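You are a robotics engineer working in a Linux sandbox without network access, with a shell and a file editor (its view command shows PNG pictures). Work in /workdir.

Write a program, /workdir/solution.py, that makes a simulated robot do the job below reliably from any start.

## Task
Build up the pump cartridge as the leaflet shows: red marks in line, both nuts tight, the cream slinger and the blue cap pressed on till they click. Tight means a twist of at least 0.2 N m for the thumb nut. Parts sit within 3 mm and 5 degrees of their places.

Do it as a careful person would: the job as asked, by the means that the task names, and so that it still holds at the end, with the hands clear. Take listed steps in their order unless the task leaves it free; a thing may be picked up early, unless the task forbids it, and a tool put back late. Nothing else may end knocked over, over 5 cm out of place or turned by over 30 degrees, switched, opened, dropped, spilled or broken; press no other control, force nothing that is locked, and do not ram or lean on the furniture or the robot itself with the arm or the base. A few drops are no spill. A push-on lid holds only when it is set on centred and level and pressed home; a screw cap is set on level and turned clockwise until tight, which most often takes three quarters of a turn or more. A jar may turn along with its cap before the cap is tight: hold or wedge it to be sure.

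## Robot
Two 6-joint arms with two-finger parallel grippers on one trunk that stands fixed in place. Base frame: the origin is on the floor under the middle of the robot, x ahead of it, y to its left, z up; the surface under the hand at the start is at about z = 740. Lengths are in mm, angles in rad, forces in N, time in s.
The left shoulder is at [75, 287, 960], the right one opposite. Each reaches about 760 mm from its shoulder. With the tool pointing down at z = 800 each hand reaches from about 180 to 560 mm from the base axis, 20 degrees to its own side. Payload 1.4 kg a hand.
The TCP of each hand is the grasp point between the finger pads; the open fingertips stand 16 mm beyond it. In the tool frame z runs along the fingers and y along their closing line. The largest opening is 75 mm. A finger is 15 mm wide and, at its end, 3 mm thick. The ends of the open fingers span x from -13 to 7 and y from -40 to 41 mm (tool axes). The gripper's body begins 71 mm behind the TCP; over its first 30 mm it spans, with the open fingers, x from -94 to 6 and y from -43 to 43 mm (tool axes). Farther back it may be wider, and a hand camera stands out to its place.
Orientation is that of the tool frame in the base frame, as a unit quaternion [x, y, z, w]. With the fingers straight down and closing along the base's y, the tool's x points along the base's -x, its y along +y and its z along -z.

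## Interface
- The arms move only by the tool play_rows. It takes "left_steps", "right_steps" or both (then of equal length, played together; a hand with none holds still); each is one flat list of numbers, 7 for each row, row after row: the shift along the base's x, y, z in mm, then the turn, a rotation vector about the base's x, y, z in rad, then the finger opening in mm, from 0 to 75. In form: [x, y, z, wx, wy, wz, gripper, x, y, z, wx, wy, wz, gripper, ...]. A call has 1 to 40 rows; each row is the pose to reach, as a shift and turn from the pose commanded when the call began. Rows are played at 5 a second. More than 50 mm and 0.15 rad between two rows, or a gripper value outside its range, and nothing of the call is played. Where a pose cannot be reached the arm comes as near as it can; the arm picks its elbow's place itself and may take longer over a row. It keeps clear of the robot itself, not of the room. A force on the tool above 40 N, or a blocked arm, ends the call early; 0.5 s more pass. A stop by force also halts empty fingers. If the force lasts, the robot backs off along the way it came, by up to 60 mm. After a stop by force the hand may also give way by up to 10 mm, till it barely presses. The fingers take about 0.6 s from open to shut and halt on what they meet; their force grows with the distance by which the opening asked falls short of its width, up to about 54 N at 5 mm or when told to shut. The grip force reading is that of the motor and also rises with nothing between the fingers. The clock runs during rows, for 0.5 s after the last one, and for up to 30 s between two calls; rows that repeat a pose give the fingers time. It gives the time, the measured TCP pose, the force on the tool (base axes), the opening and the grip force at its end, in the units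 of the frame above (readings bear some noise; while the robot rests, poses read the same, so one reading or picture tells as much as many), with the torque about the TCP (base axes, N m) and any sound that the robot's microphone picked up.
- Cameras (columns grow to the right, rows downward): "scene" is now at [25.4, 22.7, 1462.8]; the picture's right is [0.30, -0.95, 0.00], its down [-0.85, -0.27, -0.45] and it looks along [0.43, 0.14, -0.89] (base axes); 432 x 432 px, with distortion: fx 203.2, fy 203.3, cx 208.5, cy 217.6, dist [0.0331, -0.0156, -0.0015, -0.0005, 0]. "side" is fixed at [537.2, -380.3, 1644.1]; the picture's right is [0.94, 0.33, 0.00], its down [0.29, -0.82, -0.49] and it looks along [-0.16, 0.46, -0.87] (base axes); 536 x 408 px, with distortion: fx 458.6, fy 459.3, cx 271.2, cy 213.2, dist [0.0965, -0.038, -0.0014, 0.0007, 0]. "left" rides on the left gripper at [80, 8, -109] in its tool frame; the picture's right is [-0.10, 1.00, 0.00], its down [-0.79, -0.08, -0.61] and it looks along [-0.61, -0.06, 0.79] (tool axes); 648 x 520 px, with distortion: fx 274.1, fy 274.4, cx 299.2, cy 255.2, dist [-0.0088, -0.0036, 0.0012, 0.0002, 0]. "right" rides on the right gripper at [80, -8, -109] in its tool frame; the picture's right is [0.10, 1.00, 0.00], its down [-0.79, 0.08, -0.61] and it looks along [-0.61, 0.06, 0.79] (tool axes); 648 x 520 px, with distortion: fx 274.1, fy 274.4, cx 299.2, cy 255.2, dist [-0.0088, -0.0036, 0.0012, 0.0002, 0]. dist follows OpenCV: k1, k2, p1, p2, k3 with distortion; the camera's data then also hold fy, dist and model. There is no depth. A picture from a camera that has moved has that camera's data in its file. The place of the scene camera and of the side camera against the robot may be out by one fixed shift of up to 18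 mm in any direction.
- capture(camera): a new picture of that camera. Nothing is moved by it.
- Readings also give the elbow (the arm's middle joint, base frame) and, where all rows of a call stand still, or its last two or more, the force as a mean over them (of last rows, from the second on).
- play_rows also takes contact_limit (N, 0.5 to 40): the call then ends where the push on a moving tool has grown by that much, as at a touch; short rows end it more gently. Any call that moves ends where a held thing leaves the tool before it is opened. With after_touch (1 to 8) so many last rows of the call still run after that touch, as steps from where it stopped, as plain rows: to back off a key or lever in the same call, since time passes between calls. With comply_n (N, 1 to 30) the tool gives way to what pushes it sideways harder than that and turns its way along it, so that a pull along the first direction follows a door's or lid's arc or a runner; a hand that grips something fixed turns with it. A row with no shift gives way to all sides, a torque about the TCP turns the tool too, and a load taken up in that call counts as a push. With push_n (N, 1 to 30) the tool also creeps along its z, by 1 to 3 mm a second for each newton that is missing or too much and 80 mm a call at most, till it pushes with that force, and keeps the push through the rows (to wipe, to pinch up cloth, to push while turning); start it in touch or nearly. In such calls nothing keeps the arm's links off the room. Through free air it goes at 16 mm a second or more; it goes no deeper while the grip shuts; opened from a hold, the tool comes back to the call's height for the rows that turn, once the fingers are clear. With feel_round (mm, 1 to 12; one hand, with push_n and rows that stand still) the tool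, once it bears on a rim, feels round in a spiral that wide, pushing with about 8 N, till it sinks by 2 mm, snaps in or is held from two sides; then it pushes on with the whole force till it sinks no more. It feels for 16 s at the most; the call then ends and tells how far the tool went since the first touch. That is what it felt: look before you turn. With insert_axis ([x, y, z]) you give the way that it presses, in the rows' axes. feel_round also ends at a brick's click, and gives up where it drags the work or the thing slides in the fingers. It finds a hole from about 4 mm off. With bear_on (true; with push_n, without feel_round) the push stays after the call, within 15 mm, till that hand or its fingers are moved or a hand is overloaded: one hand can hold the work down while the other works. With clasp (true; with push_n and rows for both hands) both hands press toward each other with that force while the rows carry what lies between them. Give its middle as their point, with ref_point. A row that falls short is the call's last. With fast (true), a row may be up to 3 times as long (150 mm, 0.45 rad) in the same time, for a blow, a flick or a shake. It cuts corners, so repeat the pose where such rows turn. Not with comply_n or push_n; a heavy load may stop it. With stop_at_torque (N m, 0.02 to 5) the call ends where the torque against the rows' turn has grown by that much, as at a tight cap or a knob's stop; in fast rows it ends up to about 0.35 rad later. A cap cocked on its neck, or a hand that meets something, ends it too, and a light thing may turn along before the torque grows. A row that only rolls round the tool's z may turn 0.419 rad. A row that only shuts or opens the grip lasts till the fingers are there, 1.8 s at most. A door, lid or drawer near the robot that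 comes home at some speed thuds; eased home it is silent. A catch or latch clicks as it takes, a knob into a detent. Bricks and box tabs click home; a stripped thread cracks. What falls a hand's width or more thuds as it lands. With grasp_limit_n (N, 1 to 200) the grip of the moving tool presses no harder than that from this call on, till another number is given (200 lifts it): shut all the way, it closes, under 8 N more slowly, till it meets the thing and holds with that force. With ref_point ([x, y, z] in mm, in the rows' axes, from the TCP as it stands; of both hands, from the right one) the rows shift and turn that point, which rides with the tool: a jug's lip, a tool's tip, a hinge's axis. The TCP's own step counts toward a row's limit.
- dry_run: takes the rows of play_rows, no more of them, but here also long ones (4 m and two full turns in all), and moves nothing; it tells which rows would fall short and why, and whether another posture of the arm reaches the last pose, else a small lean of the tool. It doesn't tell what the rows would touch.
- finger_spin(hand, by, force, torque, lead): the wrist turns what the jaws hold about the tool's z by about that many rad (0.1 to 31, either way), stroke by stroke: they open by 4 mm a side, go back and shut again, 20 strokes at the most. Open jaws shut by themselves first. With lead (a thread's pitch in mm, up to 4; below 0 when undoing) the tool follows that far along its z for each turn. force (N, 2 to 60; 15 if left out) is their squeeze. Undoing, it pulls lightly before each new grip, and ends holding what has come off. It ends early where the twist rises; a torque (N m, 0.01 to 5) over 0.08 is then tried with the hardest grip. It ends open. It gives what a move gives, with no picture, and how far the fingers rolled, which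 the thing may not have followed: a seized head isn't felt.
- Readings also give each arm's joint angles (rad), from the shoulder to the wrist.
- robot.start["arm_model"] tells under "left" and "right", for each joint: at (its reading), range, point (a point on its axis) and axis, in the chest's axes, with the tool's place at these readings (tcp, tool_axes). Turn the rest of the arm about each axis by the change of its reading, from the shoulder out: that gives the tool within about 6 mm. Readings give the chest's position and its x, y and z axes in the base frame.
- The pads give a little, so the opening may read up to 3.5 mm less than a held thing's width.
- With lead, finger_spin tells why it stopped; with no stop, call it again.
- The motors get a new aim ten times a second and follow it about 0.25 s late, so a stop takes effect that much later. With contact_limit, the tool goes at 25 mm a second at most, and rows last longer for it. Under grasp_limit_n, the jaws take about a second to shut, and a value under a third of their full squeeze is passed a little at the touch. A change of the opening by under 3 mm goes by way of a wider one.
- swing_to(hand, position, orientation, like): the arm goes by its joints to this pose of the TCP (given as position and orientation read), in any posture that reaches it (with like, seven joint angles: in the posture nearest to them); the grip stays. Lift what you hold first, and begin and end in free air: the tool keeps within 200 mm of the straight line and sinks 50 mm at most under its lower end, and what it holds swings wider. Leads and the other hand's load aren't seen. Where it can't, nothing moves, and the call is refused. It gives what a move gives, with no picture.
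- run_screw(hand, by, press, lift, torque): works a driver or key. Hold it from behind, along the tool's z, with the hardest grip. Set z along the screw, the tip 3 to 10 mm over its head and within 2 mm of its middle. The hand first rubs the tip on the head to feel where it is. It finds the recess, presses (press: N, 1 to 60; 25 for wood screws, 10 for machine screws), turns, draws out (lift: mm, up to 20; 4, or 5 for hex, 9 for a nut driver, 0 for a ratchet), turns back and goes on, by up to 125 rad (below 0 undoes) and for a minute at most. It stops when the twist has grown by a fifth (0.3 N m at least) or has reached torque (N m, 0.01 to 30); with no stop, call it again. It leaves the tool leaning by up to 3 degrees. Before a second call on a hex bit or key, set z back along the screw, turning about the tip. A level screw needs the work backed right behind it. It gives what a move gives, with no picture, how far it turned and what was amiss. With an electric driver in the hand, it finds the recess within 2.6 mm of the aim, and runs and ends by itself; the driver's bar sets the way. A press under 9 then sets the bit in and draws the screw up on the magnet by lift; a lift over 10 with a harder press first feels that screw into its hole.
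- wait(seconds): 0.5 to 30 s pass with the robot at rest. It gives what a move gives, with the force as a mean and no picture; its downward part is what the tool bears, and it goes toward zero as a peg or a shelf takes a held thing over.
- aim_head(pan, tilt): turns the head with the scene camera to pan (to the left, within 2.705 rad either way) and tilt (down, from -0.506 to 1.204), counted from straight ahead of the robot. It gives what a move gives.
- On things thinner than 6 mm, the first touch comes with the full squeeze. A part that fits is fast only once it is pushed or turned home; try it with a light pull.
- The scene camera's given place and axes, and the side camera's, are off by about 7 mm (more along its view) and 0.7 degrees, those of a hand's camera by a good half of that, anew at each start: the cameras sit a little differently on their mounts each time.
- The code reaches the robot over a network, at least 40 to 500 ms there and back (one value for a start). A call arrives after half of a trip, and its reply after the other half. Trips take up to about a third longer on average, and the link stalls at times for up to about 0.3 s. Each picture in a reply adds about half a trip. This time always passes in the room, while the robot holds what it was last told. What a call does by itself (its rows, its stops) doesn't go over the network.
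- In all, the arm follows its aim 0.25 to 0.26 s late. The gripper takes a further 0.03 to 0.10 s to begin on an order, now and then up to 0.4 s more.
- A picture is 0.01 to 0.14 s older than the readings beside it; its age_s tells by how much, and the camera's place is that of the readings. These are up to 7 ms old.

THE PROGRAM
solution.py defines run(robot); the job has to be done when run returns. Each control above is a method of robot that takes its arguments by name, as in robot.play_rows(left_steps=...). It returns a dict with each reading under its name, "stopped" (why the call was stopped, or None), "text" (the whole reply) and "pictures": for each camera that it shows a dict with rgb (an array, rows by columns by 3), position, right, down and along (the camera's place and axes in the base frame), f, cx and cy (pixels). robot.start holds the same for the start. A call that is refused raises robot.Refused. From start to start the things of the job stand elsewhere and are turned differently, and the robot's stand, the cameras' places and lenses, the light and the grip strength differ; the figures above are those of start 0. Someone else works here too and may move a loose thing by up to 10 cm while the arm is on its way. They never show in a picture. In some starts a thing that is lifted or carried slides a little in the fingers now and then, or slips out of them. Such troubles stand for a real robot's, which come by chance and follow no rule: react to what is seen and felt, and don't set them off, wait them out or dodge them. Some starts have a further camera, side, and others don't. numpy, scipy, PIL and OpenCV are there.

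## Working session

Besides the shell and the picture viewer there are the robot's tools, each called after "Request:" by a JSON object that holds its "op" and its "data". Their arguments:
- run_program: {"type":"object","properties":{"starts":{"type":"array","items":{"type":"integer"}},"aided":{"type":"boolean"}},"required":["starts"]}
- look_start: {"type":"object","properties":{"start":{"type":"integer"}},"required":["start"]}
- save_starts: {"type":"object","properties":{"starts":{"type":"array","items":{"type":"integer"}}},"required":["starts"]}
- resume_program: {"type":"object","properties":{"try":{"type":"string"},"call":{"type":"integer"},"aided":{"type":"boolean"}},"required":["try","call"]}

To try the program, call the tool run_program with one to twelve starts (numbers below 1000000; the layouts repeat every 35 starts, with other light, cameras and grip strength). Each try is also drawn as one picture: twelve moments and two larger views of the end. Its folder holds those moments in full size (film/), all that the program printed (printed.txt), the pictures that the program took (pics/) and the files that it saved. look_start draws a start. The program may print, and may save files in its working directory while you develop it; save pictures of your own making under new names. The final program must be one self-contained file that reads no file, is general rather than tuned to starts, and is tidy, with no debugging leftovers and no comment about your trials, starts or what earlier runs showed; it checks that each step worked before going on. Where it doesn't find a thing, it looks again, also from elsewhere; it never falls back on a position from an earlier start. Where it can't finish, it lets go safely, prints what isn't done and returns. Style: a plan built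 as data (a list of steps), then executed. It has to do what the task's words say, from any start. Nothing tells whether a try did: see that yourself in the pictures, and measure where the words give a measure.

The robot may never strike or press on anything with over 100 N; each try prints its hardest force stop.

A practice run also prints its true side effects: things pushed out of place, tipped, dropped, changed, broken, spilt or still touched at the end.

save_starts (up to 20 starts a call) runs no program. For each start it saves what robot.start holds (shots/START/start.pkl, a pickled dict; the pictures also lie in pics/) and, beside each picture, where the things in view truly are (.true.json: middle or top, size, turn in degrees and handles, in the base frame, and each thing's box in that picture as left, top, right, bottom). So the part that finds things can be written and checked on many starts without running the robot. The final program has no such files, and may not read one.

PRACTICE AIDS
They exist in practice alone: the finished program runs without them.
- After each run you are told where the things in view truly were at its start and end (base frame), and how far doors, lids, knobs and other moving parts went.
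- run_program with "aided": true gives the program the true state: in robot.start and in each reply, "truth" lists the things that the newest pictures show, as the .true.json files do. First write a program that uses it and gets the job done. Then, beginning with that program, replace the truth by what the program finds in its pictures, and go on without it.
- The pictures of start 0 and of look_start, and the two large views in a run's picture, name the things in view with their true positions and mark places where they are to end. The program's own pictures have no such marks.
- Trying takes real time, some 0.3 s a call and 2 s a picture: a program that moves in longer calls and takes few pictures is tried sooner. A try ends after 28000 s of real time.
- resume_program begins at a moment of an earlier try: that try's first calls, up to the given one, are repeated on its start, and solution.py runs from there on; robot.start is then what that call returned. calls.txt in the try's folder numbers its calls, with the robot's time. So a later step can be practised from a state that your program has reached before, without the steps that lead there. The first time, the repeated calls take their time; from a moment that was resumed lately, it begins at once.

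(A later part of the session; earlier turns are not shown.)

```bash
cd /workdir/dev; W=170 ./lg 035_start272 740 770 | grep -v settle; echo; W=170 ./lg 035_start277 678 850 | grep -v "settle\|   see\|identify\|close_looks"
```

```text
 743 see l stand q=0.72 n=367 d=192 [0.4 -0.9 0.7 -0.1 -0.1 0]
 743 see l end cover q=0.74 n=442 d=172 [0 0 -0.1 0 0 0]
 743 see l bearing bush q=0.59 n=127 d=169 [-0.1 0.1 0.1 0 0 0.1]
 744 see r stand q=0.65 n=853 d=245 [-0.3 -0.1 -0.2 0 0 0]
 744 see r end cover q=0.66 n=435 d=232 [0 0.1 0.1 0 0 0]
 744 see r bearing bush q=0.69 n=111 d=229 [0 0.1 0 0 0 0.1]
 744 inspect [0.66 -0.62] [743, 744] [] 
 744 ==== checkpoint 18 slinger real 3357s cpu 281s
 744 choose_grip blue cap at [329 -37 746] cost 9.97 right w=6.0 lean=33 [3.5s]
 746 see r parts tray q=0.72 n=916 d=301 [0.2 -1 0.3 0 0 -0.1]
 746 see r blue cap q=0.06 n=150 d=183 [0 0 0 0 0 0]
 746 PRINT trying again: the blue cap is not where it was
 746 Hand.back_off 
 746 Hand.back_off 
 748 find_nested blue cap 0 
 750 see r parts tray q=0.75 n=1162 d=256 [0.4 -1.2 0.1 -0.1 0 0]
 752 see r parts tray q=0.64 n=1000 d=336 [-0.5 0.3 -0.5 0 0.1 0.1]
 754 see r parts tray q=0.72 n=746 d=222 [1 -2 -0.6 -0.1 0 -0.3]
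 754 close_looks [318 -33 755] 73.8 [750, 752, 754] 
 754 identify [292.5 -7.5 749] blue cap 0.56 tilt 90 proof 0 
 756 see r parts tray q=0.72 n=844 d=250 [0.1 -1.3 0.6 -0.2 -0.1 -0.1]
 758 see r parts tray q=0.70 n=873 d=262 [0.5 -2.7 -0.3 -0.2 0 -0.3]
 760 see r parts tray q=0.63 n=1208 d=345 [0.2 0.1 -0.1 0.1 -0.1 0]
 760 close_looks [292 -8 749] 13.8 [756, 758, 760] 
 760 identify [292.5 -5 749] blue cap 0.57 tilt 91 proof 0 
 760 seek blue cap [(array([294., -12., 747]), 91)] true [] [3.1s]
 760 choose_grip blue cap at [299 -23 747] cost 7.43 right w=6.0 lean=4 [3.8s]
 762 see r parts tray q=0.66 n=1294 d=306 [0 0.1 0.3 0.1 0 0]
 762 see r blue cap q=0.68 n=149 d=184 [0.5 -0.4 -0.1 -0.1 -0.7 -0.6]
 764 see r parts tray q=0.64 n=1214 d=292 [0.2 0.2 -0.1 0.1 0 0]
 764 see r blue cap q=0.67 n=169 d=158 [0 0.1 0 0.3 -0.1 -0.3]
 766 !! play_rows None ['heard: thud, thud']
 767 close_on TROUBLE the fingers, 0.1 mm apart, missed the blue cap
 767 PRINT trying again: the fingers, 0.1 mm apart, missed the blue cap
 767 Hand.back_off 
 768 Hand.back_off 
 769 find_nested blue cap 0 

 680 see l stand q=0.59 n=537 d=215 [0 -0.1 -0.5 0.1 0 0.1]
 680 see l end cover q=0.76 n=490 d=182 [-0.4 0.7 0.6 -0.2 -0.1 0]
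 680 see l bearing bush q=0.48 n=116 d=178 [0 0.1 0.1 0 0 0.1]
 681 see r stand q=0.00 n=0 d=188 [0 0 0 0 0 0]
 681 see r end cover q=0.00 n=0 d=180 [0 0 0 0 0 0]
 681 see r bearing bush q=0.42 n=11 d=179 [0.1 0 0.2 0 0 0]
 681 inspect [0.69 -0.13] [680, 681] [] 
 681 ==== checkpoint 18 slinger real 3354s cpu 219s
 681 choose_grip blue cap at [598 121 740] cost 1.84 left w=14.0 lean=23 [1.2s]
 684 see l parts tray q=0.55 n=650 d=233 [0.5 1.2 -0.6 0.1 0 0]
 684 see l blue cap q=0.07 n=142 d=186 [0 0 0 0 0 0]
 684 PRINT trying again: the blue cap is not where it was
 684 Hand.back_off 
 684 Hand.back_off 
 685 find_nested blue cap 0 
 687 see l parts tray q=0.66 n=876 d=313 [1 0.9 -0.2 0.1 -0.1 0.1]
 689 see l parts tray q=0.80 n=747 d=426 [1 0.4 -1 0 0.1 0.2]
 691 see l parts tray q=0.00 n=0 d=111 [0 0 0 0 0 0]
 693 see l parts tray q=0.89 n=478 d=189 [0.1 -1.3 0.4 -0.1 -0.1 -0.2]
 695 see l parts tray q=0.70 n=550 d=373 [1.3 1.7 -1 0.1 0 0.2]
 697 see l parts tray q=0.84 n=579 d=492 [1.8 1.7 -1.6 0.2 0 0.2]
 699 see l stand q=0.25 n=123 d=159 [0 0 0 0 0 0]
 699 see l parts tray q=0.70 n=1054 d=321 [0.1 1.3 -0.7 0.2 0.1 0.1]
 701 see l stand q=0.00 n=0 d=192 [0 0 0 0 0 0]
 701 see l parts tray q=0.83 n=1093 d=386 [1.3 1.2 -1.1 0.1 -0.1 0.1]
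 703 see l stand q=0.00 n=0 d=220 [0 0 0 0 0 0]
 703 see l parts tray q=0.00 n=0 d=149 [0 0 0 0 0 0]
 703 seek blue cap [(array([539., 168., 747]), 90)] true [] [4.8s]
 703 choose_grip blue cap at [530 176 747] cost 23.91 left w=14.0 lean=18 [2.4s]
 705 see l stand q=0.83 n=246 d=99 [1 1.3 -0.3 0.2 -0.2 0.1]
 705 see l blue cap q=0.66 n=186 d=172 [-0.3 0.5 1.9 -0.4 -1.1 -0.6]
 707 see l stand q=0.83 n=319 d=78 [0.5 0.3 -0.2 0.1 -0.1 0]
 707 see l parts tray q=0.85 n=800 d=338 [1.4 -0.1 0.9 -0.1 -0.2 0.1]
 707 see l blue cap q=0.44 n=211 d=148 [1.2 -0.5 0.4 -0.2 -0.7 -0.4]
 710 close_on 12.7 of 14.0 
 711 choose_grip blue cap at [333 406 768] cost 22.00 left w=14.0 lean=0 
 711 choose_grip blue cap at [329 422 768] cost 22.00 left w=14.0 lean=0 
 711 choose_grip blue cap at [331 424 768] cost 22.00 left w=14.0 lean=0 
 711 choose_grip blue cap at [342 404 768] cost 22.00 left w=14.0 lean=0 
 711 choose_grip blue cap at [376 453 768] cost 22.00 left w=14.0 lean=0 
 711 choose_grip blue cap at [374 447 768] cost 22.00 left w=14.0 lean=0 
 711 choose_grip blue cap at [380 458 768] cost 22.00 left w=14.0 lean=0 
 711 choose_grip blue cap at [378 439 768] cost 22.00 left w=14.0 lean=0 
 711 choose_grip blue cap at [337 536 768] cost 22.00 left w=14.0 lean=0 
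 711 choose_grip blue cap at [320 549 768] cost 22.00 left w=14.0 lean=0 
 711 choose_grip blue cap at [320 546 768] cost 22.00 left w=14.0 lean=0 
 711 choose_grip blue cap at [342 540 768] cost 22.00 left w=14.0 lean=0 
 711 choose_grip blue cap at [426 510 768] cost 22.00 left w=14.0 lean=0 
 711 choose_grip blue cap at [417 499 768] cost 22.00 left w=14.0 lean=0 
 711 choose_grip blue cap at [423 488 768] cost 22.00 left w=14.0 lean=0 
 711 choose_grip blue cap at [419 493 768] cost 22.00 left w=14.0 lean=0 
 717 Hand.back_off 
 717 set_down [346 427 778] 
 717 find_nested blue cap 0 
 719 see l plate tray q=0.87 n=950 d=257 [0.6 0.4 0.7 0 -0.2 0.1]
 721 see l plate tray q=0.57 n=953 d=200 [0.4 1 0.5 0.2 0 0.1]
 723 see l plate tray q=0.61 n=1347 d=298 [0.7 -1.8 0 -0.2 0 -0.2]
 725 see l plate tray q=0.72 n=1728 d=256 [0.3 0.5 0.1 0 -0.1 0.1]
 727 see l plate tray q=0.79 n=604 d=154 [-0.1 0.9 0.1 0.1 0 0.1]
 729 see l plate tray q=0.70 n=949 d=268 [0.6 -1.5 -0.3 -0.1 0 -0.2]
 729 seek blue cap [(array([337., 415., 762]), 91)] true [] [3.8s]
 729 choose_grip blue cap at [331 404 762] cost 22.10 left w=14.0 lean=1 
 731 see l plate tray q=0.68 n=1331 d=276 [0.7 -0.8 0.1 0 -0.1 -0.1]
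 731 see l blue cap q=0.71 n=180 d=174 [-0.4 -1.1 -0.3 -0.3 -0.2 0]
 733 see l plate tray q=0.62 n=1420 d=259 [-0.5 0.2 0.1 0 0.1 0.1]
 733 see l blue cap q=0.72 n=207 d=150 [0.3 0.1 0.3 0 -0.5 -0.1]
 735 close_on 13.2 of 14.0 
 736 choose_grip blue cap at [344 586 762] cost 22.05 left w=14.0 lean=0 
 736 choose_grip blue cap at [331 580 762] cost 22.05 left w=14.0 lean=0 
 736 choose_grip blue cap at [325 584 762] cost 22.05 left w=14.0 lean=0 
 736 choose_grip blue cap at [322 589 762] cost 22.05 left w=14.0 lean=0 
 736 choose_grip blue cap at [310 531 762] cost 22.05 left w=14.0 lean=0 
 736 choose_grip blue cap at [304 539 762] cost 22.05 left w=14.0 lean=0 
 736 choose_grip blue cap at [319 530 762] cost 22.05 left w=14.0 lean=0 
 736 choose_grip blue cap at [304 542 762] cost 22.05 left w=14.0 lean=0 
 736 choose_grip blue cap at [384 498 762] cost 22.05 left w=14.0 lean=0 
 736 choose_grip blue cap at [366 506 762] cost 22.05 left w=14.0 lean=0 
 736 choose_grip blue cap at [375 521 762] cost 22.05 left w=14.0 lean=0 
 736 choose_grip blue cap at [366 512 762] cost 22.05 left w=14.0 lean=0 
 736 choose_grip blue cap at [426 421 762] cost 22.04 left w=14.0 lean=0 
 736 choose_grip blue cap at [421 442 762] cost 22.04 left w=14.0 lean=0 
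 736 choose_grip blue cap at [430 446 762] cost 22.04 left w=14.0 lean=0 
 736 choose_grip blue cap at [430 421 762] cost 22.04 left w=14.0 lean=0 
 742 Hand.back_off 
 742 set_down [328 596 774] 
 742 find_nested blue cap 0 
 744 see l plate tray q=0.90 n=866 d=216 [1 -0.9 -0.6 0 -0.1 -0.2]
 746 see l plate tray q=0.54 n=1037 d=279 [0.1 2.1 0.5 0.1 -0.1 0.2]
 748 see l plate tray q=0.83 n=593 d=191 [0.1 -0.4 0.2 0.1 0 -0.2]
 750 see l plate tray q=0.91 n=554 d=224 [-0.9 -0.1 -0.7 0 0.2 0.1]
 752 see l plate tray q=0.77 n=525 d=100 [0.7 0.1 0.6 0.1 -0.1 -0.1]
 754 see l plate tray q=0.73 n=536 d=190 [-1 0.4 -0.1 0 0.1 0.1]
 754 seek blue cap [(array([335., 593., 762]), 90)] true [] [3.7s]
 754 choose_grip blue cap at [346 587 762] cost 22.25 left w=14.0 lean=3 
 756 see l plate tray q=0.90 n=1190 d=256 [-0.2 1.9 0 0.2 0 0.1]
 756 see l blue cap q=0.74 n=152 d=177 [-0.6 -0.6 0.8 -0.2 -1.1 -0.2]
 758 see l plate tray q=0.88 n=1289 d=240 [0.1 0.1 0.2 0 0 0]
 758 see l blue cap q=0.66 n=168 d=157 [0 0 -0.1 0 0.2 0.4]
 760 close_on 13.2 of 14.0 
 761 choose_grip blue cap at [441 457 762] cost 22.04 left w=14.0 lean=0 
 761 choose_grip blue cap at [441 475 762] cost 22.04 left w=14.0 lean=0 
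 761 choose_grip blue cap at [445 466 762] cost 22.04 left w=14.0 lean=0 
 761 choose_grip blue cap at [444 469 762] cost 22.04 left w=14.0 lean=0 
 761 choose_grip blue cap at [317 600 762] cost 22.05 left w=14.0 lean=0 
 761 choose_grip blue cap at [320 606 762] cost 22.05 left w=14.0 lean=0 
 761 choose_grip blue cap at [338 606 762] cost 22.05 left w=14.0 lean=0 
 761 choose_grip blue cap at [323 608 762] cost 22.05 left w=14.0 lean=0 
 761 choose_grip blue cap at [404 455 762] cost 22.04 left w=14.0 lean=0 
 761 choose_grip blue cap at [396 471 762] cost 22.04 left w=14.0 lean=0 
 761 choose_grip blue cap at [403 465 762] cost 22.04 left w=14.0 lean=0 
 761 choose_grip blue cap at [401 467 762] cost 22.04 left w=14.0 lean=0 
 761 choose_grip blue cap at [390 552 762] cost 22.05 left w=14.0 lean=0 
 761 choose_grip blue cap at [393 554 762] cost 22.05 left w=14.0 lean=0 
 761 choose_grip blue cap at [405 533 762] cost 22.05 left w=14.0 lean=0 
 761 choose_grip blue cap at [408 539 762] cost 22.05 left w=14.0 lean=0 
 767 Hand.back_off 
 767 set_down [428 471 774] 
 767 find_nested blue cap 0 
 769 see l plate tray q=0.85 n=652 d=221 [0 0.2 0.2 0.2 0.1 -0.1]
 771 see l plate tray q=0.71 n=990 d=240 [-0.6 1 0.2 0.1 0 0.1]
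 773 see l plate tray q=0.86 n=674 d=169 [-0.3 0.9 0.1 0.1 0 0.1]
 775 see l plate tray q=0.83 n=566 d=200 [0.6 -1 0 0 0 -0.2]
 777 see l plate tray q=0.82 n=650 d=200 [0 0.2 -0.8 0 0.1 0]
 779 see l plate tray q=0.76 n=879 d=218 [-0.3 -0.2 0 0 0.2 -0.2]
 779 seek blue cap [(array([434., 465., 762]), 90)] true [] [3.5s]
 779 choose_grip blue cap at [443 457 762] cost 22.36 left w=14.0 lean=4 
 781 see l plate tray q=0.87 n=805 d=183 [0.6 0.7 -0.2 0.1 -0.1 0]
 781 see l blue cap q=0.72 n=151 d=180 [-1.6 -0.4 0.4 0.1 -0.6 0.2]
 783 see l plate tray q=0.87 n=826 d=158 [0 0.1 -0.1 0 0 0]
 783 see l blue cap q=0.63 n=167 d=158 [0.5 -0.1 -0.2 0 0.6 0.2]
 785 close_on 13.5 of 14.0 
 786 choose_grip blue cap at [380 541 762] cost 22.04 left w=14.0 lean=0 
 786 choose_grip blue cap at [389 537 762] cost 22.04 left w=14.0 lean=0 
 786 choose_grip blue cap at [377 540 762] cost 22.04 left w=14.0 lean=0 
 786 choose_grip blue cap at [386 518 762] cost 22.04 left w=14.0 lean=0 
 786 choose_grip blue cap at [307 572 762] cost 22.04 left w=14.0 lean=0 
 786 choose_grip blue cap at [313 569 762] cost 22.04 left w=14.0 lean=0 
 786 choose_grip blue cap at [315 566 762] cost 22.04 left w=14.0 lean=0 
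 786 choose_grip blue cap at [304 572 762] cost 22.04 left w=14.0 lean=0 
 786 choose_grip blue cap at [404 434 762] cost 22.04 left w=14.0 lean=0 
 786 choose_grip blue cap at [393 415 762] cost 22.04 left w=14.0 lean=0 
 786 choose_grip blue cap at [399 438 762] cost 22.04 left w=14.0 lean=0 
 786 choose_grip blue cap at [396 416 762] cost 22.04 left w=14.0 lean=0 
 786 choose_grip blue cap at [445 439 762] cost 22.04 left w=14.0 lean=0 
 786 choose_grip blue cap at [465 424 762] cost 22.04 left w=14.0 lean=0 
 786 choose_grip blue cap at [466 430 762] cost 22.04 left w=14.0 lean=0 
 786 choose_grip blue cap at [457 418 762] cost 22.04 left w=14.0 lean=0 
 792 Hand.back_off 
 792 set_down [380 522 773] 
 792 find_nested blue cap 0 
 794 see l plate tray q=0.91 n=676 d=210 [0.9 1 0.8 0 -0.1 0.2]
 796 see l plate tray q=0.86 n=613 d=173 [0.9 -0.4 0.4 0 -0.1 -0.2]
 798 see l plate tray q=0.82 n=700 d=214 [0.2 1.1 0 0.1 -0.1 0.1]
 800 see l plate tray q=0.90 n=602 d=196 [0 -0.2 0.1 0.1 0 -0.1]
 802 see l plate tray q=0.80 n=690 d=136 [1.1 -0.7 0.2 0 -0.1 -0.2]
 804 see l plate tray q=0.85 n=609 d=171 [-1 0.3 -0.4 0 0.1 0.1]
 804 seek blue cap [(array([381., 531., 762]), 90)] true [] [3.7s]
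 804 choose_grip blue cap at [381 543 762] cost 22.06 left w=14.0 lean=1 
 806 see l plate tray q=0.88 n=716 d=200 [0.5 0.1 -0.6 0 -0.1 0]
 806 see l blue cap q=0.74 n=151 d=178 [-1.2 -0.9 1.7 -0.5 -0.8 -0.1]
 808 see l plate tray q=0.86 n=739 d=178 [0.3 -0.1 -0.1 0 0 0]
 808 see l blue cap q=0.71 n=169 d=156 [0.2 0.1 0 0 0.3 0.2]
 810 close_on 13.3 of 14.0 
 811 choose_grip blue cap at [299 599 762] cost 22.04 left w=14.0 lean=0 
 811 choose_grip blue cap at [305 601 762] cost 22.04 left w=14.0 lean=0 
 811 choose_grip blue cap at [293 591 762] cost 22.04 left w=14.0 lean=0 
 811 choose_grip blue cap at [308 600 762] cost 22.04 left w=14.0 lean=0 
 811 choose_grip blue cap at [378 501 762] cost 22.04 left w=14.0 lean=0 
 811 choose_grip blue cap at [371 524 762] cost 22.04 left w=14.0 lean=0 
 811 choose_grip blue cap at [375 524 762] cost 22.04 left w=14.0 lean=0 
 811 choose_grip blue cap at [368 524 762] cost 22.04 left w=14.0 lean=0 
 811 choose_grip blue cap at [380 410 762] cost 22.04 left w=14.0 lean=0 
 811 choose_grip blue cap at [362 428 762] cost 22.04 left w=14.0 lean=0 
 811 choose_grip blue cap at [371 431 762] cost 22.04 left w=14.0 lean=0 
 811 choose_grip blue cap at [365 430 762] cost 22.04 left w=14.0 lean=0 
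 811 choose_grip blue cap at [338 465 762] cost 22.04 left w=14.0 lean=0 
 811 choose_grip blue cap at [334 459 762] cost 22.04 left w=14.0 lean=0 
 811 choose_grip blue cap at [332 457 762] cost 22.04 left w=14.0 lean=0 
 811 choose_grip blue cap at [338 471 762] cost 22.04 left w=14.0 lean=0 
 817 Hand.back_off 
 817 set_down [308 583 774] 
 817 find_nested blue cap 0 
 819 see l plate tray q=0.91 n=544 d=211 [0 0.9 0.3 0.1 0 0.1]
 821 see l plate tray q=0.61 n=1307 d=302 [0.3 1.1 -0.1 0 0 0.1]
 823 see l plate tray q=0.87 n=580 d=210 [0 -0.6 0.1 0 0 -0.1]
 825 see l plate tray q=0.91 n=591 d=228 [0.3 0.8 0.4 0 -0.1 0.2]
 827 see l plate tray q=0.66 n=845 d=259 [0.6 1.2 0.2 0.1 -0.1 0.1]
 829 see l plate tray q=0.80 n=586 d=176 [-0.2 -0.8 0 0 0.1 -0.2]
 829 seek blue cap [(array([305., 588., 762]), 90)] true [] [3.5s]
 829 choose_grip blue cap at [298 599 762] cost 22.64 left w=14.0 lean=6 
 831 see l plate tray q=0.93 n=587 d=198 [0.6 0 0.5 0 -0.1 0]
 831 see l blue cap q=0.73 n=150 d=180 [-0.5 1.6 0.3 0.3 -0.6 0.4]
 833 see l plate tray q=0.89 n=582 d=176 [0.2 0.4 0.3 0 0 0.1]
 833 see l blue cap q=0.70 n=168 d=157 [-0.1 -0.1 0.1 0.2 0.2 0.5]
 835 close_on 13.1 of 14.0 
 836 choose_grip blue cap at [354 560 762] cost 22.04 left w=14.0 lean=0 
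 836 choose_grip blue cap at [354 536 762] cost 22.04 left w=14.0 lean=0 
 836 choose_grip blue cap at [357 559 762] cost 22.04 left w=14.0 lean=0 
 836 choose_grip blue cap at [341 554 762] cost 22.04 left w=14.0 lean=0 
 836 choose_grip blue cap at [352 608 762] cost 22.05 left w=14.0 lean=0 
 836 choose_grip blue cap at [330 617 762] cost 22.04 left w=14.0 lean=0 
 836 choose_grip blue cap at [349 620 762] cost 22.05 left w=14.0 lean=0 
 836 choose_grip blue cap at [352 615 762] cost 22.05 left w=14.0 lean=0 
 836 choose_grip blue cap at [311 480 762] cost 22.04 left w=14.0 lean=0 
 836 choose_grip blue cap at [318 456 762] cost 22.04 left w=14.0 lean=0 
 836 choose_grip blue cap at [326 464 762] cost 22.04 left w=14.0 lean=0 
 836 choose_grip blue cap at [323 476 762] cost 22.04 left w=14.0 lean=0 
 836 choose_grip blue cap at [415 465 762] cost 22.04 left w=14.0 lean=0 
 836 choose_grip blue cap at [421 472 762] cost 22.04 left w=14.0 lean=0 
 836 choose_grip blue cap at [409 463 762] cost 22.04 left w=14.0 lean=0 
 836 choose_grip blue cap at [419 482 762] cost 22.04 left w=14.0 lean=0 
 842 Hand.back_off 
 842 set_down [350 542 775] 
 842 PRINT trying again: no grip was found from which the blue cap can be fitted
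 842 Hand.back_off 
 842 Hand.back_off 
 843 find_nested blue cap 0 
 845 see l plate tray q=0.90 n=577 d=215 [-0.1 1 -0.2 0.1 0 0.1]
 847 see l plate tray q=0.81 n=857 d=229 [-0.1 1.2 0 0.1 0 0.1]
 849 see l plate tray q=0.82 n=933 d=187 [0.8 -0.7 -0.5 0 0 -0.1]
```

```bash
cd /workdir/src; cat i_grips.py; cat c_parts.py
```

```text
# ---------------------------------------------------------------- choosing grips

STANDOFF = 45.0
LEAST_GAP = 1.0
LEANS = np.r_[angles(48), -np.array([41, 48, 49.5, 51, 54, 55.5, 57.5]) * DEG]  # finest for the farthest reach


@dataclass
class Grips:
    """Ways to hold a thing: the tool's poses in the thing's frame, with the width (0: not known), opening and cost."""

    G: np.ndarray
    width: np.ndarray
    opening: np.ndarray
    cost: np.ndarray

    def __getitem__(self, k):
        return Grips(self.G[k], self.width[k], self.opening[k], self.cost[k])

    def best(self, count=1):
        order = np.argsort(self.cost)[:count]
        return self[order[np.isfinite(self.cost[order])]]

    def turned(self, kind):
        """The same grips on each side of the thing that is alike."""
        count = len(kind.symmetries)
        return Grips((kind.symmetries[:, None] @ self.G).reshape(-1, 4, 4),
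                     *(np.tile(values, count) for values in (self.width, self.opening, self.cost)))

    def __len__(self):
        return len(self.cost)


def pad_depth(points):
    """How far points in the tool's frame lie inside the fingers' outline, seen along the closing line."""
    x, z = points[..., 0], points[..., 2]
    return np.minimum.reduce([TIP - z, 7 - x, 0.76 * (x - np.interp(z, CUTS[0], CUTS[1]))])


@lru_cache(None)
def grips_of(kind):
    """Each pinch at each lean. It costs more where the pads only just reach the part or clear the rest of it."""
    found = []
    for across, width, middle, cost in kind.pinches:
        along = X if across[2] else -Z
        square = pose(middle, np.c_[np.cross(across, along), across, along])
        G = (square @ turn(Z, angles(2))[:, None] @ turn(Y, LEANS) @ pose(-PAD)).reshape(-1, 4, 4)
        points = apply(inv(G), kind.shape.cloud)
        shut, clear, wide = (hand_distance(points, width + least, width + most).min(1)
                             for least, most in ((0, 6), (6, 7), (0, 16)))
        depth = np.where(np.abs(points[..., 1]) > width / 2 - 1, pad_depth(points), 0).max(1)
        opening = np.minimum(width + np.where(wide > -0.5, 16, 7), WIDEST)
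        costs = cost + 1.5 * np.maximum(2.4 - clear, 0) + np.maximum(3.5 - depth, 0)
        found += [(G[k], width, opening[k], costs[k]) for k in np.flatnonzero(shut > -0.5)]
    return Grips(*(np.array(column, float) for column in zip(*found))).turned(kind)


def posture_cost(arm, poses, opening):
    """How awkward it is for the arm to go through each set of poses (endless where it can't)."""
    cost, far_links = np.zeros(len(opening)), link_balls(arm.world.other(arm), RAISED_POSTURE)
    for T in poses:
        some = np.flatnonzero(np.isfinite(cost))
        q = arm.inverse(T[some])
        room = arm.room(q)
        able = room > 0.03
        cost[some[~able]] = np.inf
        some, q = some[able], q[able]
        gap = np.minimum(arm_gap(arm, q, opening[some]), ball_gap(hand_balls(arm, q, 40), far_links) - 45)
        awkward = 3 * np.maximum(0.25 - room[able], 0) + np.where(gap > 0, np.maximum(10 - gap, 0) / 20, np.inf)
        cost[some] = np.maximum(cost[some], awkward)
    return cost


def gap_cost(gap, least=LEAST_GAP):
    return np.where(gap > least, 0.1 * np.maximum(4.5 - gap, 0) ** 2, np.inf)


def miss_cost(world, tools):
    """The cost of gripping much as the fingers did when they missed."""
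    scale = np.array([0.5, 0.5, 0.5, 25])
    return sum(2 * np.exp(-(((tools - T) / scale) ** 2).sum((1, 2))) for T in world.misses)


def picking(arm, thing, T):
    """The grips of a thing that lies at T, at what they cost this arm. For a low one the fingertips go on the floor."""
    grips, bodies = grips_of(thing.kind), arm.world.obstacles(thing)
    tools, opening = T @ grips.G, grips.opening.copy()
    floor = floor_under(apply(T, [thing.shape.centre]), bodies)
    pads, tips = (apply(tools, points)[..., 2].min(1) - floor for points in ([PAD], spread(TIP_CORNERS, opening)))
    lift = np.clip(0.5 - tips, 0, 6.5) * (pads > 1)
    tools = raised(tools, lift)
    back, lean = tools @ pose(-thing.kind.standoff * Z), np.pi - tilt_of(tools)
    cost = grips.cost + 0.3 * lift + np.where(lean < 1.3, 0.3 * lean, np.inf)
    some = np.flatnonzero(np.isfinite(cost))
    cost[some] += posture_cost(arm, [tools[some], back[some], raised(tools[some], 30)], opening[some])
    some = np.flatnonzero(np.isfinite(cost))
    some = some[hand_gap(back[some], opening[some], opening[some], bodies) > 4]
    gap = np.zeros(len(cost))
    gap[some] = hand_gap(tools[some], grips.width[some], opening[some], bodies)
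    tight = some[gap[some] < LEAST_GAP]
    opening[tight], cost[tight] = grips.width[tight] + 7, cost[tight] + 0.6
    gap[tight] = hand_gap(tools[tight], grips.width[tight], opening[tight], bodies)
    cost += gap_cost(gap) + miss_cost(arm.world, tools)
    return Grips(inv(T) @ raised(tools, -np.minimum(lift, 1.5)), grips.width, opening, cost)


def hold_cost(kind, G, opening):
    """How poorly fingers that close from this opening at each of these poses would hold a part."""
    points, normals = kind.shape.skin
    local = apply(inv(G), points).astype(np.float32)
    y, depth = local[..., 1], pad_depth(local)
    cost = gap_cost(hand_distance(local, opening[:, None], opening[:, None]).min(1) + 1)
    for margin in (0, 3, 6):
        between_pads, touches = (depth > margin) & (np.abs(y) < opening[:, None] / 2), []
        for side in (1, -1):
            out = np.where(between_pads, side * y, -99)
            share = np.exp(2.5 * (out - out.max(1, keepdims=True)))
            share /= share.sum(1, keepdims=True)
            on_flat = np.clip(((share * depth).sum(1, keepdims=True) - margin - 1) / 2, 0, 1)
            touches.append((share @ points, unit((1 - on_flat) * (share @ normals) + on_flat * side * G[:, :3, 1])))
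        (one, facing), (other, opposite) = touches
        line = unit(one - other + 1e-3)
        wedge, skewed = norm(facing + opposite, axis=1), norm(line - (facing - opposite) / 2, axis=1)
        swing = kind.mass * norm(np.cross(kind.shape.centre - one, line), axis=1) / 25
        cost += np.where(between_pads.any(1), np.minimum(3 * wedge ** 2 + 2 * skewed ** 2 + swing ** 2, 3), 3)
    return cost


def improvised(arm, thing):
    """Grips of any slant for a part that lies too far off or too hemmed in for the usual ones, bred from random ones."""
    points, normals = thing.shape.skin
    outward, count = thing.centre - arm.chain.points[0], 30000
    traits = RANDOM.uniform((-0.9, 0, -1.2, 0, 0, 0, 12), (0.9, 1.15, 1.2, 0, 0, 0, WIDEST), (count, 7))
    traits[:, 6] = np.minimum(traits[:, 6], 2 * thing.shape.radius + 12)
    bodies, kept, costs = arm.world.obstacles(thing), traits[:0], np.zeros(0)

    def tools(traits):
        yaw, lean, roll = traits[:, :3].T
        return (pose(traits[:, 3:6]) @ turn(Z, np.arctan2(outward[1], outward[0]) + yaw) @ turn(Y, -lean) @ DOWN
                @ turn(Z, roll) @ pose(-PAD))

    touched, across = RANDOM.integers(len(points), size=count), tools(traits)[:, :3, 1]
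    facing = (normals[touched] @ thing.T[:3, :3].T * across).sum(1)
    traits[:, 3:6] = apply(thing.T, points[touched]) - (np.sign(facing) * (traits[:, 6] / 2 - 5))[:, None] * across
    traits = traits[np.abs(facing) > 0.7]
    for stray in np.linspace(1.8, 0.3, 14):
        traits = traits[np.isfinite(posture_cost(arm, [tools(traits)], traits[:, 6]))][:3000]
        traits = traits[hand_gap(tools(traits), traits[:, 6], traits[:, 6], [thing.body], 1) > 0][:500]
        T, opening = tools(traits), traits[:, 6]
        gap = hand_gap(T, opening - 12, opening, bodies)
        cost = np.minimum(gap_cost(gap), 3 + np.abs(gap - LEAST_GAP) / 2) + hold_cost(thing.kind, inv(thing.T) @ T, opening)
        cost += posture_cost(arm, [T, T @ pose(-STANDOFF * Z), raised(T, 30)], opening) + miss_cost(arm.world, T)
        order = np.argsort(np.r_[costs, cost])[:25]
        kept, costs = np.r_[kept, traits][order], np.r_[costs, cost][order]
        traits = np.repeat(kept, 16, 0)
        traits = traits + stray * RANDOM.normal(0, (0.07, 0.04, 0.09, 2, 2, 1.2, 2), traits.shape)
        traits[:, 6] = np.clip(traits[:, 6], 12, WIDEST)
    return Grips(inv(thing.T) @ tools(kept), np.zeros(len(kept)), kept[:, 6], np.where(costs < 9, costs, np.inf))


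def placing(arm, grips, thing, seat, lowest, highest, lean_cost=1.0, least=0.0):
    """The grips at what they cost this arm for lowering a thing from one height over its seat to another."""
    tools, opening = seat @ grips.G, np.minimum(grips.width + 5, WIDEST)
    lean = np.pi - tilt_of(tools)
    cost = grips.cost + np.where(lean < 1.6, lean_cost * lean * (1 + lean) + 7 * np.maximum(lean - 0.95, 0), np.inf)
    some = np.flatnonzero(np.isfinite(cost))
    cost[some] += posture_cost(arm, [raised(tools[some], h) for h in (lowest, highest)], opening[some])
    gap, bodies = np.where(np.isfinite(cost), 5.0, least), arm.world.obstacles(thing)
    for height in lowest + np.array([0, 7, 15, 28, 45]):
        some = np.flatnonzero(gap > least)
        gap[some] = np.minimum(gap[some], hand_gap(raised(tools[some], height), grips.width[some], opening[some], bodies))
    return Grips(grips.G, grips.width, grips.opening, cost + gap_cost(gap, least))


def fingertip_poses(thing, aside=0.0):
    """The ways to set the shut fingertips on top of a thing. With the hand rolled on its side they reach farthest."""
    leans, rolls = np.arange(0, 70, 3) * DEG, angles(16)
    turns = turn(Z, angles(24))[:, None, None] @ turn(Y, -leans)[:, None] @ DOWN @ turn(Z, rolls)
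    turns = turns.reshape(-1, 4, 4)
    corners = apply(turns, TIP_CORNERS[:, :3])
    lowest = softmax(-corners[..., 2:], axis=1)
    top = np.r_[thing.centre[:2], apply(thing.T, thing.shape.corners)[:, 2].max()]
    tools = pose(top + aside - (lowest * corners).sum(1)) @ turns
    return Grips(inv(thing.T) @ tools, *np.zeros((2, len(turns))), 3 * np.abs(turns[:, 2, 1]))


def on_any_side(grips, kind):
    """The cost of each grip when the thing may be put down with any of its like sides forward."""
    count = len(kind.symmetries)
    return np.tile(grips.cost.reshape(count, -1).min(0), count)


@dataclass
class Meeting:
    """Where one hand passes a thing to the other: the giver's posture and the taker's grip."""

    cost: float
    q: np.ndarray = None
    grip: Grips = None


def meeting(giver, held, wanted, count):
    """The best way to pass a thing from the giver's grip into one of the wanted grips of the other hand."""
    taker = giver.world.other(giver)
    tools, opening = inv(held.G) @ wanted.G, np.minimum(wanted.width + 12, wanted.opening)
    bulk = HAND_BALLS[HAND_BALLS[:, 2] < -30]
    own = spread(bulk, held.width + 12), bulk[:, 3]
    some = np.flatnonzero(np.isfinite(wanted.cost))
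    some = some[ball_gap((apply(tools[some], spread(bulk, opening[some])), bulk[:, 3]), own) > 5]
    some = some[np.argsort(wanted.cost[some] + tools[some, 2, 2])][:400]
    fingers = [(gripper(round(width)), pose()) for width in (held.width, min(held.width + 8, WIDEST))]
    gap = np.minimum.reduce([hand_gap(pose(ahead * Z) @ tools[some] @ pose(-back * Z), wanted.width[some], opening[some],
                                      fingers, floor=-np.inf) for ahead, back in ((0, 0), (10, 0), (0, 10))])
    cost = wanted.cost[some] + 2 * gap_cost(gap - 0.5)
    keep = np.argsort(cost)[:min(60, np.isfinite(cost).sum())]
    if len(keep) == 0:
        return Meeting(np.inf)
    pick = RANDOM.choice(keep, count)
    some, cost = some[pick], cost[pick]
    side = giver.chain.side
    yaw, pitch, spin = RANDOM.uniform((-110, -10, -180), (10, 100, 180), (count, 3)).T * DEG
    place = RANDOM.uniform((330, -110, 830), (480, 110, 990), (count, 3))
    T = pose(place) @ turn(Z, side * yaw) @ turn(Y, -pitch) @ DOWN @ turn(Z, spin)
    pairs = [(T, T @ tools[some]), (T @ pose(-STANDOFF * Z), T @ tools[some] @ pose(-STANDOFF * Z))]
    cost = cost + (place[:, 2] - 830) / 150
    for one, other in pairs:
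        able = np.flatnonzero(np.isfinite(cost))
        q, p = giver.inverse(one[able]), taker.inverse(other[able])
        room = np.minimum(giver.room(q), taker.room(p))
        cost[able] += np.where(room > 0.06, 2 * np.maximum(0.3 - room, 0), np.inf)
        able, q, p = able[room > 0.06], q[room > 0.06], p[room > 0.06]
        gaps = [mutual_gap(giver, q, taker, p, False)]
        for arm, posture in ((giver, q), (taker, p)):
            gaps += [arm_gap(arm, posture, 40), body_gap(hand_balls(arm, posture, 40), arm.world.obstacles()) - 25]
        cost[able[np.minimum.reduce(gaps) < 5]] = np.inf
    k = cost.argmin()
    grip = Grips(wanted.G[some[k]], wanted.width[some[k]], opening[some[k]], cost[k])
    return Meeting(cost[k], giver.inverse(T[k]), grip)


def stroke(arm, nut):
    """The longest clockwise turn that the arm can give a nut in one grip: its worth, that grip and the angle."""
    grips = placing(arm, grips_of(NUT), nut, nut.T, 0, 30, 3)
    cost = np.where(grips.width > 20, grips.cost, np.inf).reshape(ROUND, -1)
    q = arm.inverse(nut.T @ grips.G).reshape(ROUND, -1, 6)
    worst, best = cost, (-np.inf, None, 0)
    step_cost = np.where(norm(q - np.roll(q, 1, 0), axis=2) < 0.7, np.roll(cost, 1, 0), np.inf)
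    for count in range(1, ROUND // 2):
        worst = np.maximum(worst, np.roll(step_cost, count - 1, 0))
        best = max(best, (3 * np.log(count) - worst.min(), grips[worst.argmin()], angles(ROUND)[count]),
                   key=lambda option: option[0])
    return best


# ---------------------------------------------------------------- the parts

# Colours, as middle and spread of (log red/green, log green/blue, log brightness) against the wood round about.
WOOD = (0, 0, 0), (0.1, 0.12, 0.5)
STEEL = (-0.18, -0.33, 0), (0.07, 0.09, 2)
WHITE = (-0.18, -0.3, 0), (0.12, 0.15, 5)
NAVY = (-0.37, -0.5, -0.2), (0.08, 0.09, 0.8)
BLACK = (-0.12, -0.25, -1.3), (0.09, 0.15, 0.5)
BROWN = (0.3, 0.12, -0.9), (0.1, 0.17, 0.6)
BRASS = (0.07, 0.6, 0), (0.13, 0.22, 1.2)
CREAM = (-0.15, -0.15, 0.5), (0.05, 0.07, 0.35)
BLUE = (-0.55, -0.82, -0.2), (0.17, 0.17, 1)
RED = (0.65, 0, -0.4), (0.15, 0.12, 0.8)


@dataclass(eq=False)
class Kind:
    """A sort of thing. Its frame lies in the middle of its foot; red marks face -y."""

    name: str
    colour: tuple
    shape: Shape
    alike: int = 1  # how many turns about z look the same (ROUND: all)
    reversible: bool = False
    mass: float = 0.0
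    pinches: list = field(default_factory=list)
    standoff: float = 45.0  # from how far back the open fingers come straight at it

    @cached_property
    def size(self):
        return np.ptp(self.shape.corners, axis=0)

    @cached_property
    def end_for_end(self):
        return pose(self.shape.centre) @ turn(Y, np.pi) @ pose(-self.shape.centre)

    @cached_property
    def symmetries(self):
        turns = turn(Z, angles(self.alike))
        return np.concatenate([turns, turns @ self.end_for_end]) if self.reversible else turns


def pinch(across, width, z, x=0.0, y=0.0, cost=0.0):
    """A way to grip: the closing direction, the width there, the point between the pads, and how poor a way it is."""
    return across, width, np.array([x, y, z], float), cost


ROUND = 24
STUDS = (40.8, -40.8)
PIN_HOLES = [(27.7, 17.1), (-27.7, 17.1)]
SLOT = oblong(9.4, 15.4)
PORT = 21.5
TRAY_SLOT = (96, -68, 0)


def plate(name, height, mass, *bores, alike=1):
    shape = Shape(Solid(oblong(104, 60, 21), 0, height, bores=[*bores, *[(7.8, x, 0) for x in STUDS]], soft=0.1))
    pinches = [pinch(Y, 60, z, x, cost=abs(x) / 15 + max(z / height - 0.55, 0)) for x in (0, 24, -24) for z in (5.5, 8.5)]
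    if bores[0][0] > 40:
        pinches += [pinch(X, 31.5, height - 5, x, cost=2) for x in (36.2, -36.2)]
    return Kind(name, STEEL, shape, alike, mass=mass, pinches=pinches)


def vane(name, colour, height):
    pinches = [pinch(Y, 4, height - 1.5, x, cost=abs(x) / 15) for x in (0, 1.5, -1.5, 3.2, -3.2, 5, -5)]
    pinches += [pinch(X, 13, height - 1.5, cost=0.5)]
    return Kind(name, colour, Shape(Solid(oblong(13, 4), 0, height)), 2, True, 0.002, pinches)


def rotor_body(z0, z1, sockets=()):
    """A disc with two slots along x: two halves and the web between them."""
    arc = np.linspace(0, 1, 17) * (np.pi - 0.25) + 0.125
    half = 21 * np.c_[np.cos(arc), np.sin(arc)]
    return Solid(half, z0, z1), Solid(-half, z0, z1), Solid(oblong(15.2, 5.6), z0 - 0.1, z1 + 0.1, sockets=sockets)


def body_pinches(*heights):
    return [pinch(rot(a * DEG * Z) @ Y, 42, z, cost=0.7) for a in (-60, -30, 0, 30, 60) for z in heights]


STAND = Kind("stand", NAVY, Shape(
    Solid(oblong(150, 110), 2.3, 13.7, soft=0.4),
    Solid(oblong(104, 60, 21), 13.7, 34, pits=[SLOT, *[circle(7.1, *hole) for hole in PIN_HOLES]]),
    *[Solid(circle(5.7, x), 34, 108.5, soft=0.3) for x in STUDS]),
    pinches=[pinch(Y, 60, 23, x, cost=abs(x) / 60) for x in (0, 24, -24)]
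    + [pinch(rot(a * Z) @ X, 6, 47, x, cost=1) for x in STUDS for a in angles(16)[:8]], standoff=90)
STAND_SWEEP = Shape(Solid(oblong(190, 150), 0, 60))
LEAFLET = Kind("leaflet", WHITE, Shape(Solid(oblong(170, 420), 0, 262, top=oblong(4, 420, x=68), soft=2)))
PLATE_TRAY = Kind("plate tray", WOOD, Shape(Solid(oblong(280, 260), 0, 15, soft=0.5,
                                                  pits=[oblong(15.4, 9.4, 0, *TRAY_SLOT[:2])])))
PARTS_TRAY = Kind("parts tray", WOOD, Shape(Solid(oblong(280, 240), 0, 15, soft=0.5, pits=[
    oblong(5.4, 14.7, 0, -105, -25), oblong(5.4, 14.7, 0, -105, -80),
    circle(18.6, 30, 70), circle(7, 100, 75), circle(7, 100, 5)])))

THICK_RING = plate("thick stator ring", 22, 0.66, (48, 0, 2), *[(7.6, *hole) for hole in PIN_HOLES])
MIDDLE_PLATE = plate("middle plate", 10, 0.41, (19.3, 0, 0), alike=2)
THIN_RING = plate("thin stator ring", 16, 0.48, (48, 0, 2))
COVER = plate("end cover", 12, 0.18, (18.5, 0, 0), (7, 0, PORT), (7, 0, -PORT))
TALL_ROTOR = Kind(
    "tall rotor", STEEL,
    Shape(*rotor_body(10.5, 32), Solid(oblong(8, 13.6), 32, 52, soft=0.3), Solid(oblong(8, 13.6), 0, 10.5, soft=0.3)),
    alike=2, mass=0.22, pinches=[pinch(X, 8, 42), pinch(Y, 14, 42), *body_pinches(18, 26)])
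SHORT_ROTOR = Kind(
    "short rotor", STEEL, Shape(*rotor_body(0, 15.5, [SLOT]), Solid(circle(12), 15.5, 44, soft=0.3)),
    alike=2, mass=0.15, pinches=[*[pinch(rot(a * Z) @ X, 12, 31) for a in angles(12)[:6]], *body_pinches(8)])
LONG_VANE = vane("long vane", BLACK, 21)
SHORT_VANE = vane("short vane", BROWN, 15)
PIN = Kind("dowel pin", STEEL, Shape(Solid(circle(4.2), 0, 1.3, top=circle(5.9)), Solid(circle(5.9), 1.3, 24.7),
                                     Solid(circle(5.9), 24.7, 26, top=circle(4.2))),
           ROUND, True, 0.005, [pinch(Y, 6, 20), pinch(Y, 6, 22.5, cost=0.3)])
WASHER = Kind("washer", STEEL, Shape(Solid(circle(18), 0, 4, bores=[(7.6, 0, 0)])), ROUND, True, 0.005,
              [pinch(Y, 18, 2), pinch(Y, 18, 4.3, cost=0.5), pinch(Z, 4, 2, 8, cost=1)])
NUT = Kind("thumb nut", BRASS, Shape(Solid(circle(14.6), 0, 6.6, bores=[(7, 0, 0)], soft=0.3),
                                     Solid(circle(25.2), 6.6, 17.7, bores=[(7, 0, 0)], soft=0.3)),
           ROUND, mass=0.06, pinches=[pinch(Y, 24.5, 11), pinch(Y, 24.5, 14, cost=0.4), pinch(Y, 15, 0.5, cost=0.8),
                                      pinch(Y, 15, -2, cost=1), pinch(Y, 15, -3.5, cost=1.3),
                                      pinch(Z, 18, 9, 5, cost=1), pinch(Y, 24.5, 17.5, cost=1.5)])
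BUSH = Kind("bearing bush", BRASS, Shape(Solid(circle(17), 0, 9, bores=[(13.4, 0, 0)]),
                                         Solid(circle(23.4), 9, 16.7, bores=[(13.4, 0, 0)], soft=0.25)),
            ROUND, mass=0.03, pinches=[pinch(Y, 24, 14.5), pinch(Y, 24, 16, cost=0.3), pinch(Y, 17, 3, cost=0.8)])
SLINGER = Kind("slinger", CREAM, Shape(Solid(circle(23.6), 0, 11.8, sockets=[circle(13)], soft=0.25)),
               ROUND, mass=0.005, pinches=[pinch(Y, 24, 7), pinch(Y, 24, 9, cost=0.3), pinch(Y, 24, 3, cost=0.3),
                                            pinch(Y, 24, 12.5, cost=1.5)])
CAP = Kind("blue cap", BLUE, Shape(Solid(circle(6), 0, 8.8), Solid(circle(13.8), 8.8, 24.6, soft=0.25)),
           ROUND, mass=0.003, pinches=[pinch(Y, 14, 19), pinch(Y, 14, 22.5, cost=0.3), pinch(Y, 6, 3, cost=0.6)])
VALVE = Kind("red valve", RED, Shape(Solid(circle(6), 0, 8.6), Solid(circle(13.6), 8.6, 18, soft=0.25),
                                     Solid(circle(13.6), 18, 19.5, top=circle(10.6), soft=0.25)),
             ROUND, mass=0.003, pinches=[pinch(Y, 14, 14), pinch(Y, 14, 16.5, cost=0.3), pinch(Y, 6, 2, cost=0.6),
                                          pinch(Y, 14, 19, cost=1.5)])

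FIXTURES = [STAND, LEAFLET, PARTS_TRAY, PLATE_TRAY]
PLATES = [THICK_RING, MIDDLE_PLATE, THIN_RING, COVER]
MARKED = [THICK_RING, THIN_RING, COVER]
ROTORS = [TALL_ROTOR, SHORT_ROTOR]

# The holders that the parts tray has for some of the parts, in the tray's frame.
NESTS = {LONG_VANE: [flat(-105, y, 9, np.pi / 2) for y in (85, 30)],
         PIN: [flat(-40, y, 6) for y in (85, 30)],
         WASHER: [flat(-40, y, 22) for y in (-25, -80)]}
```

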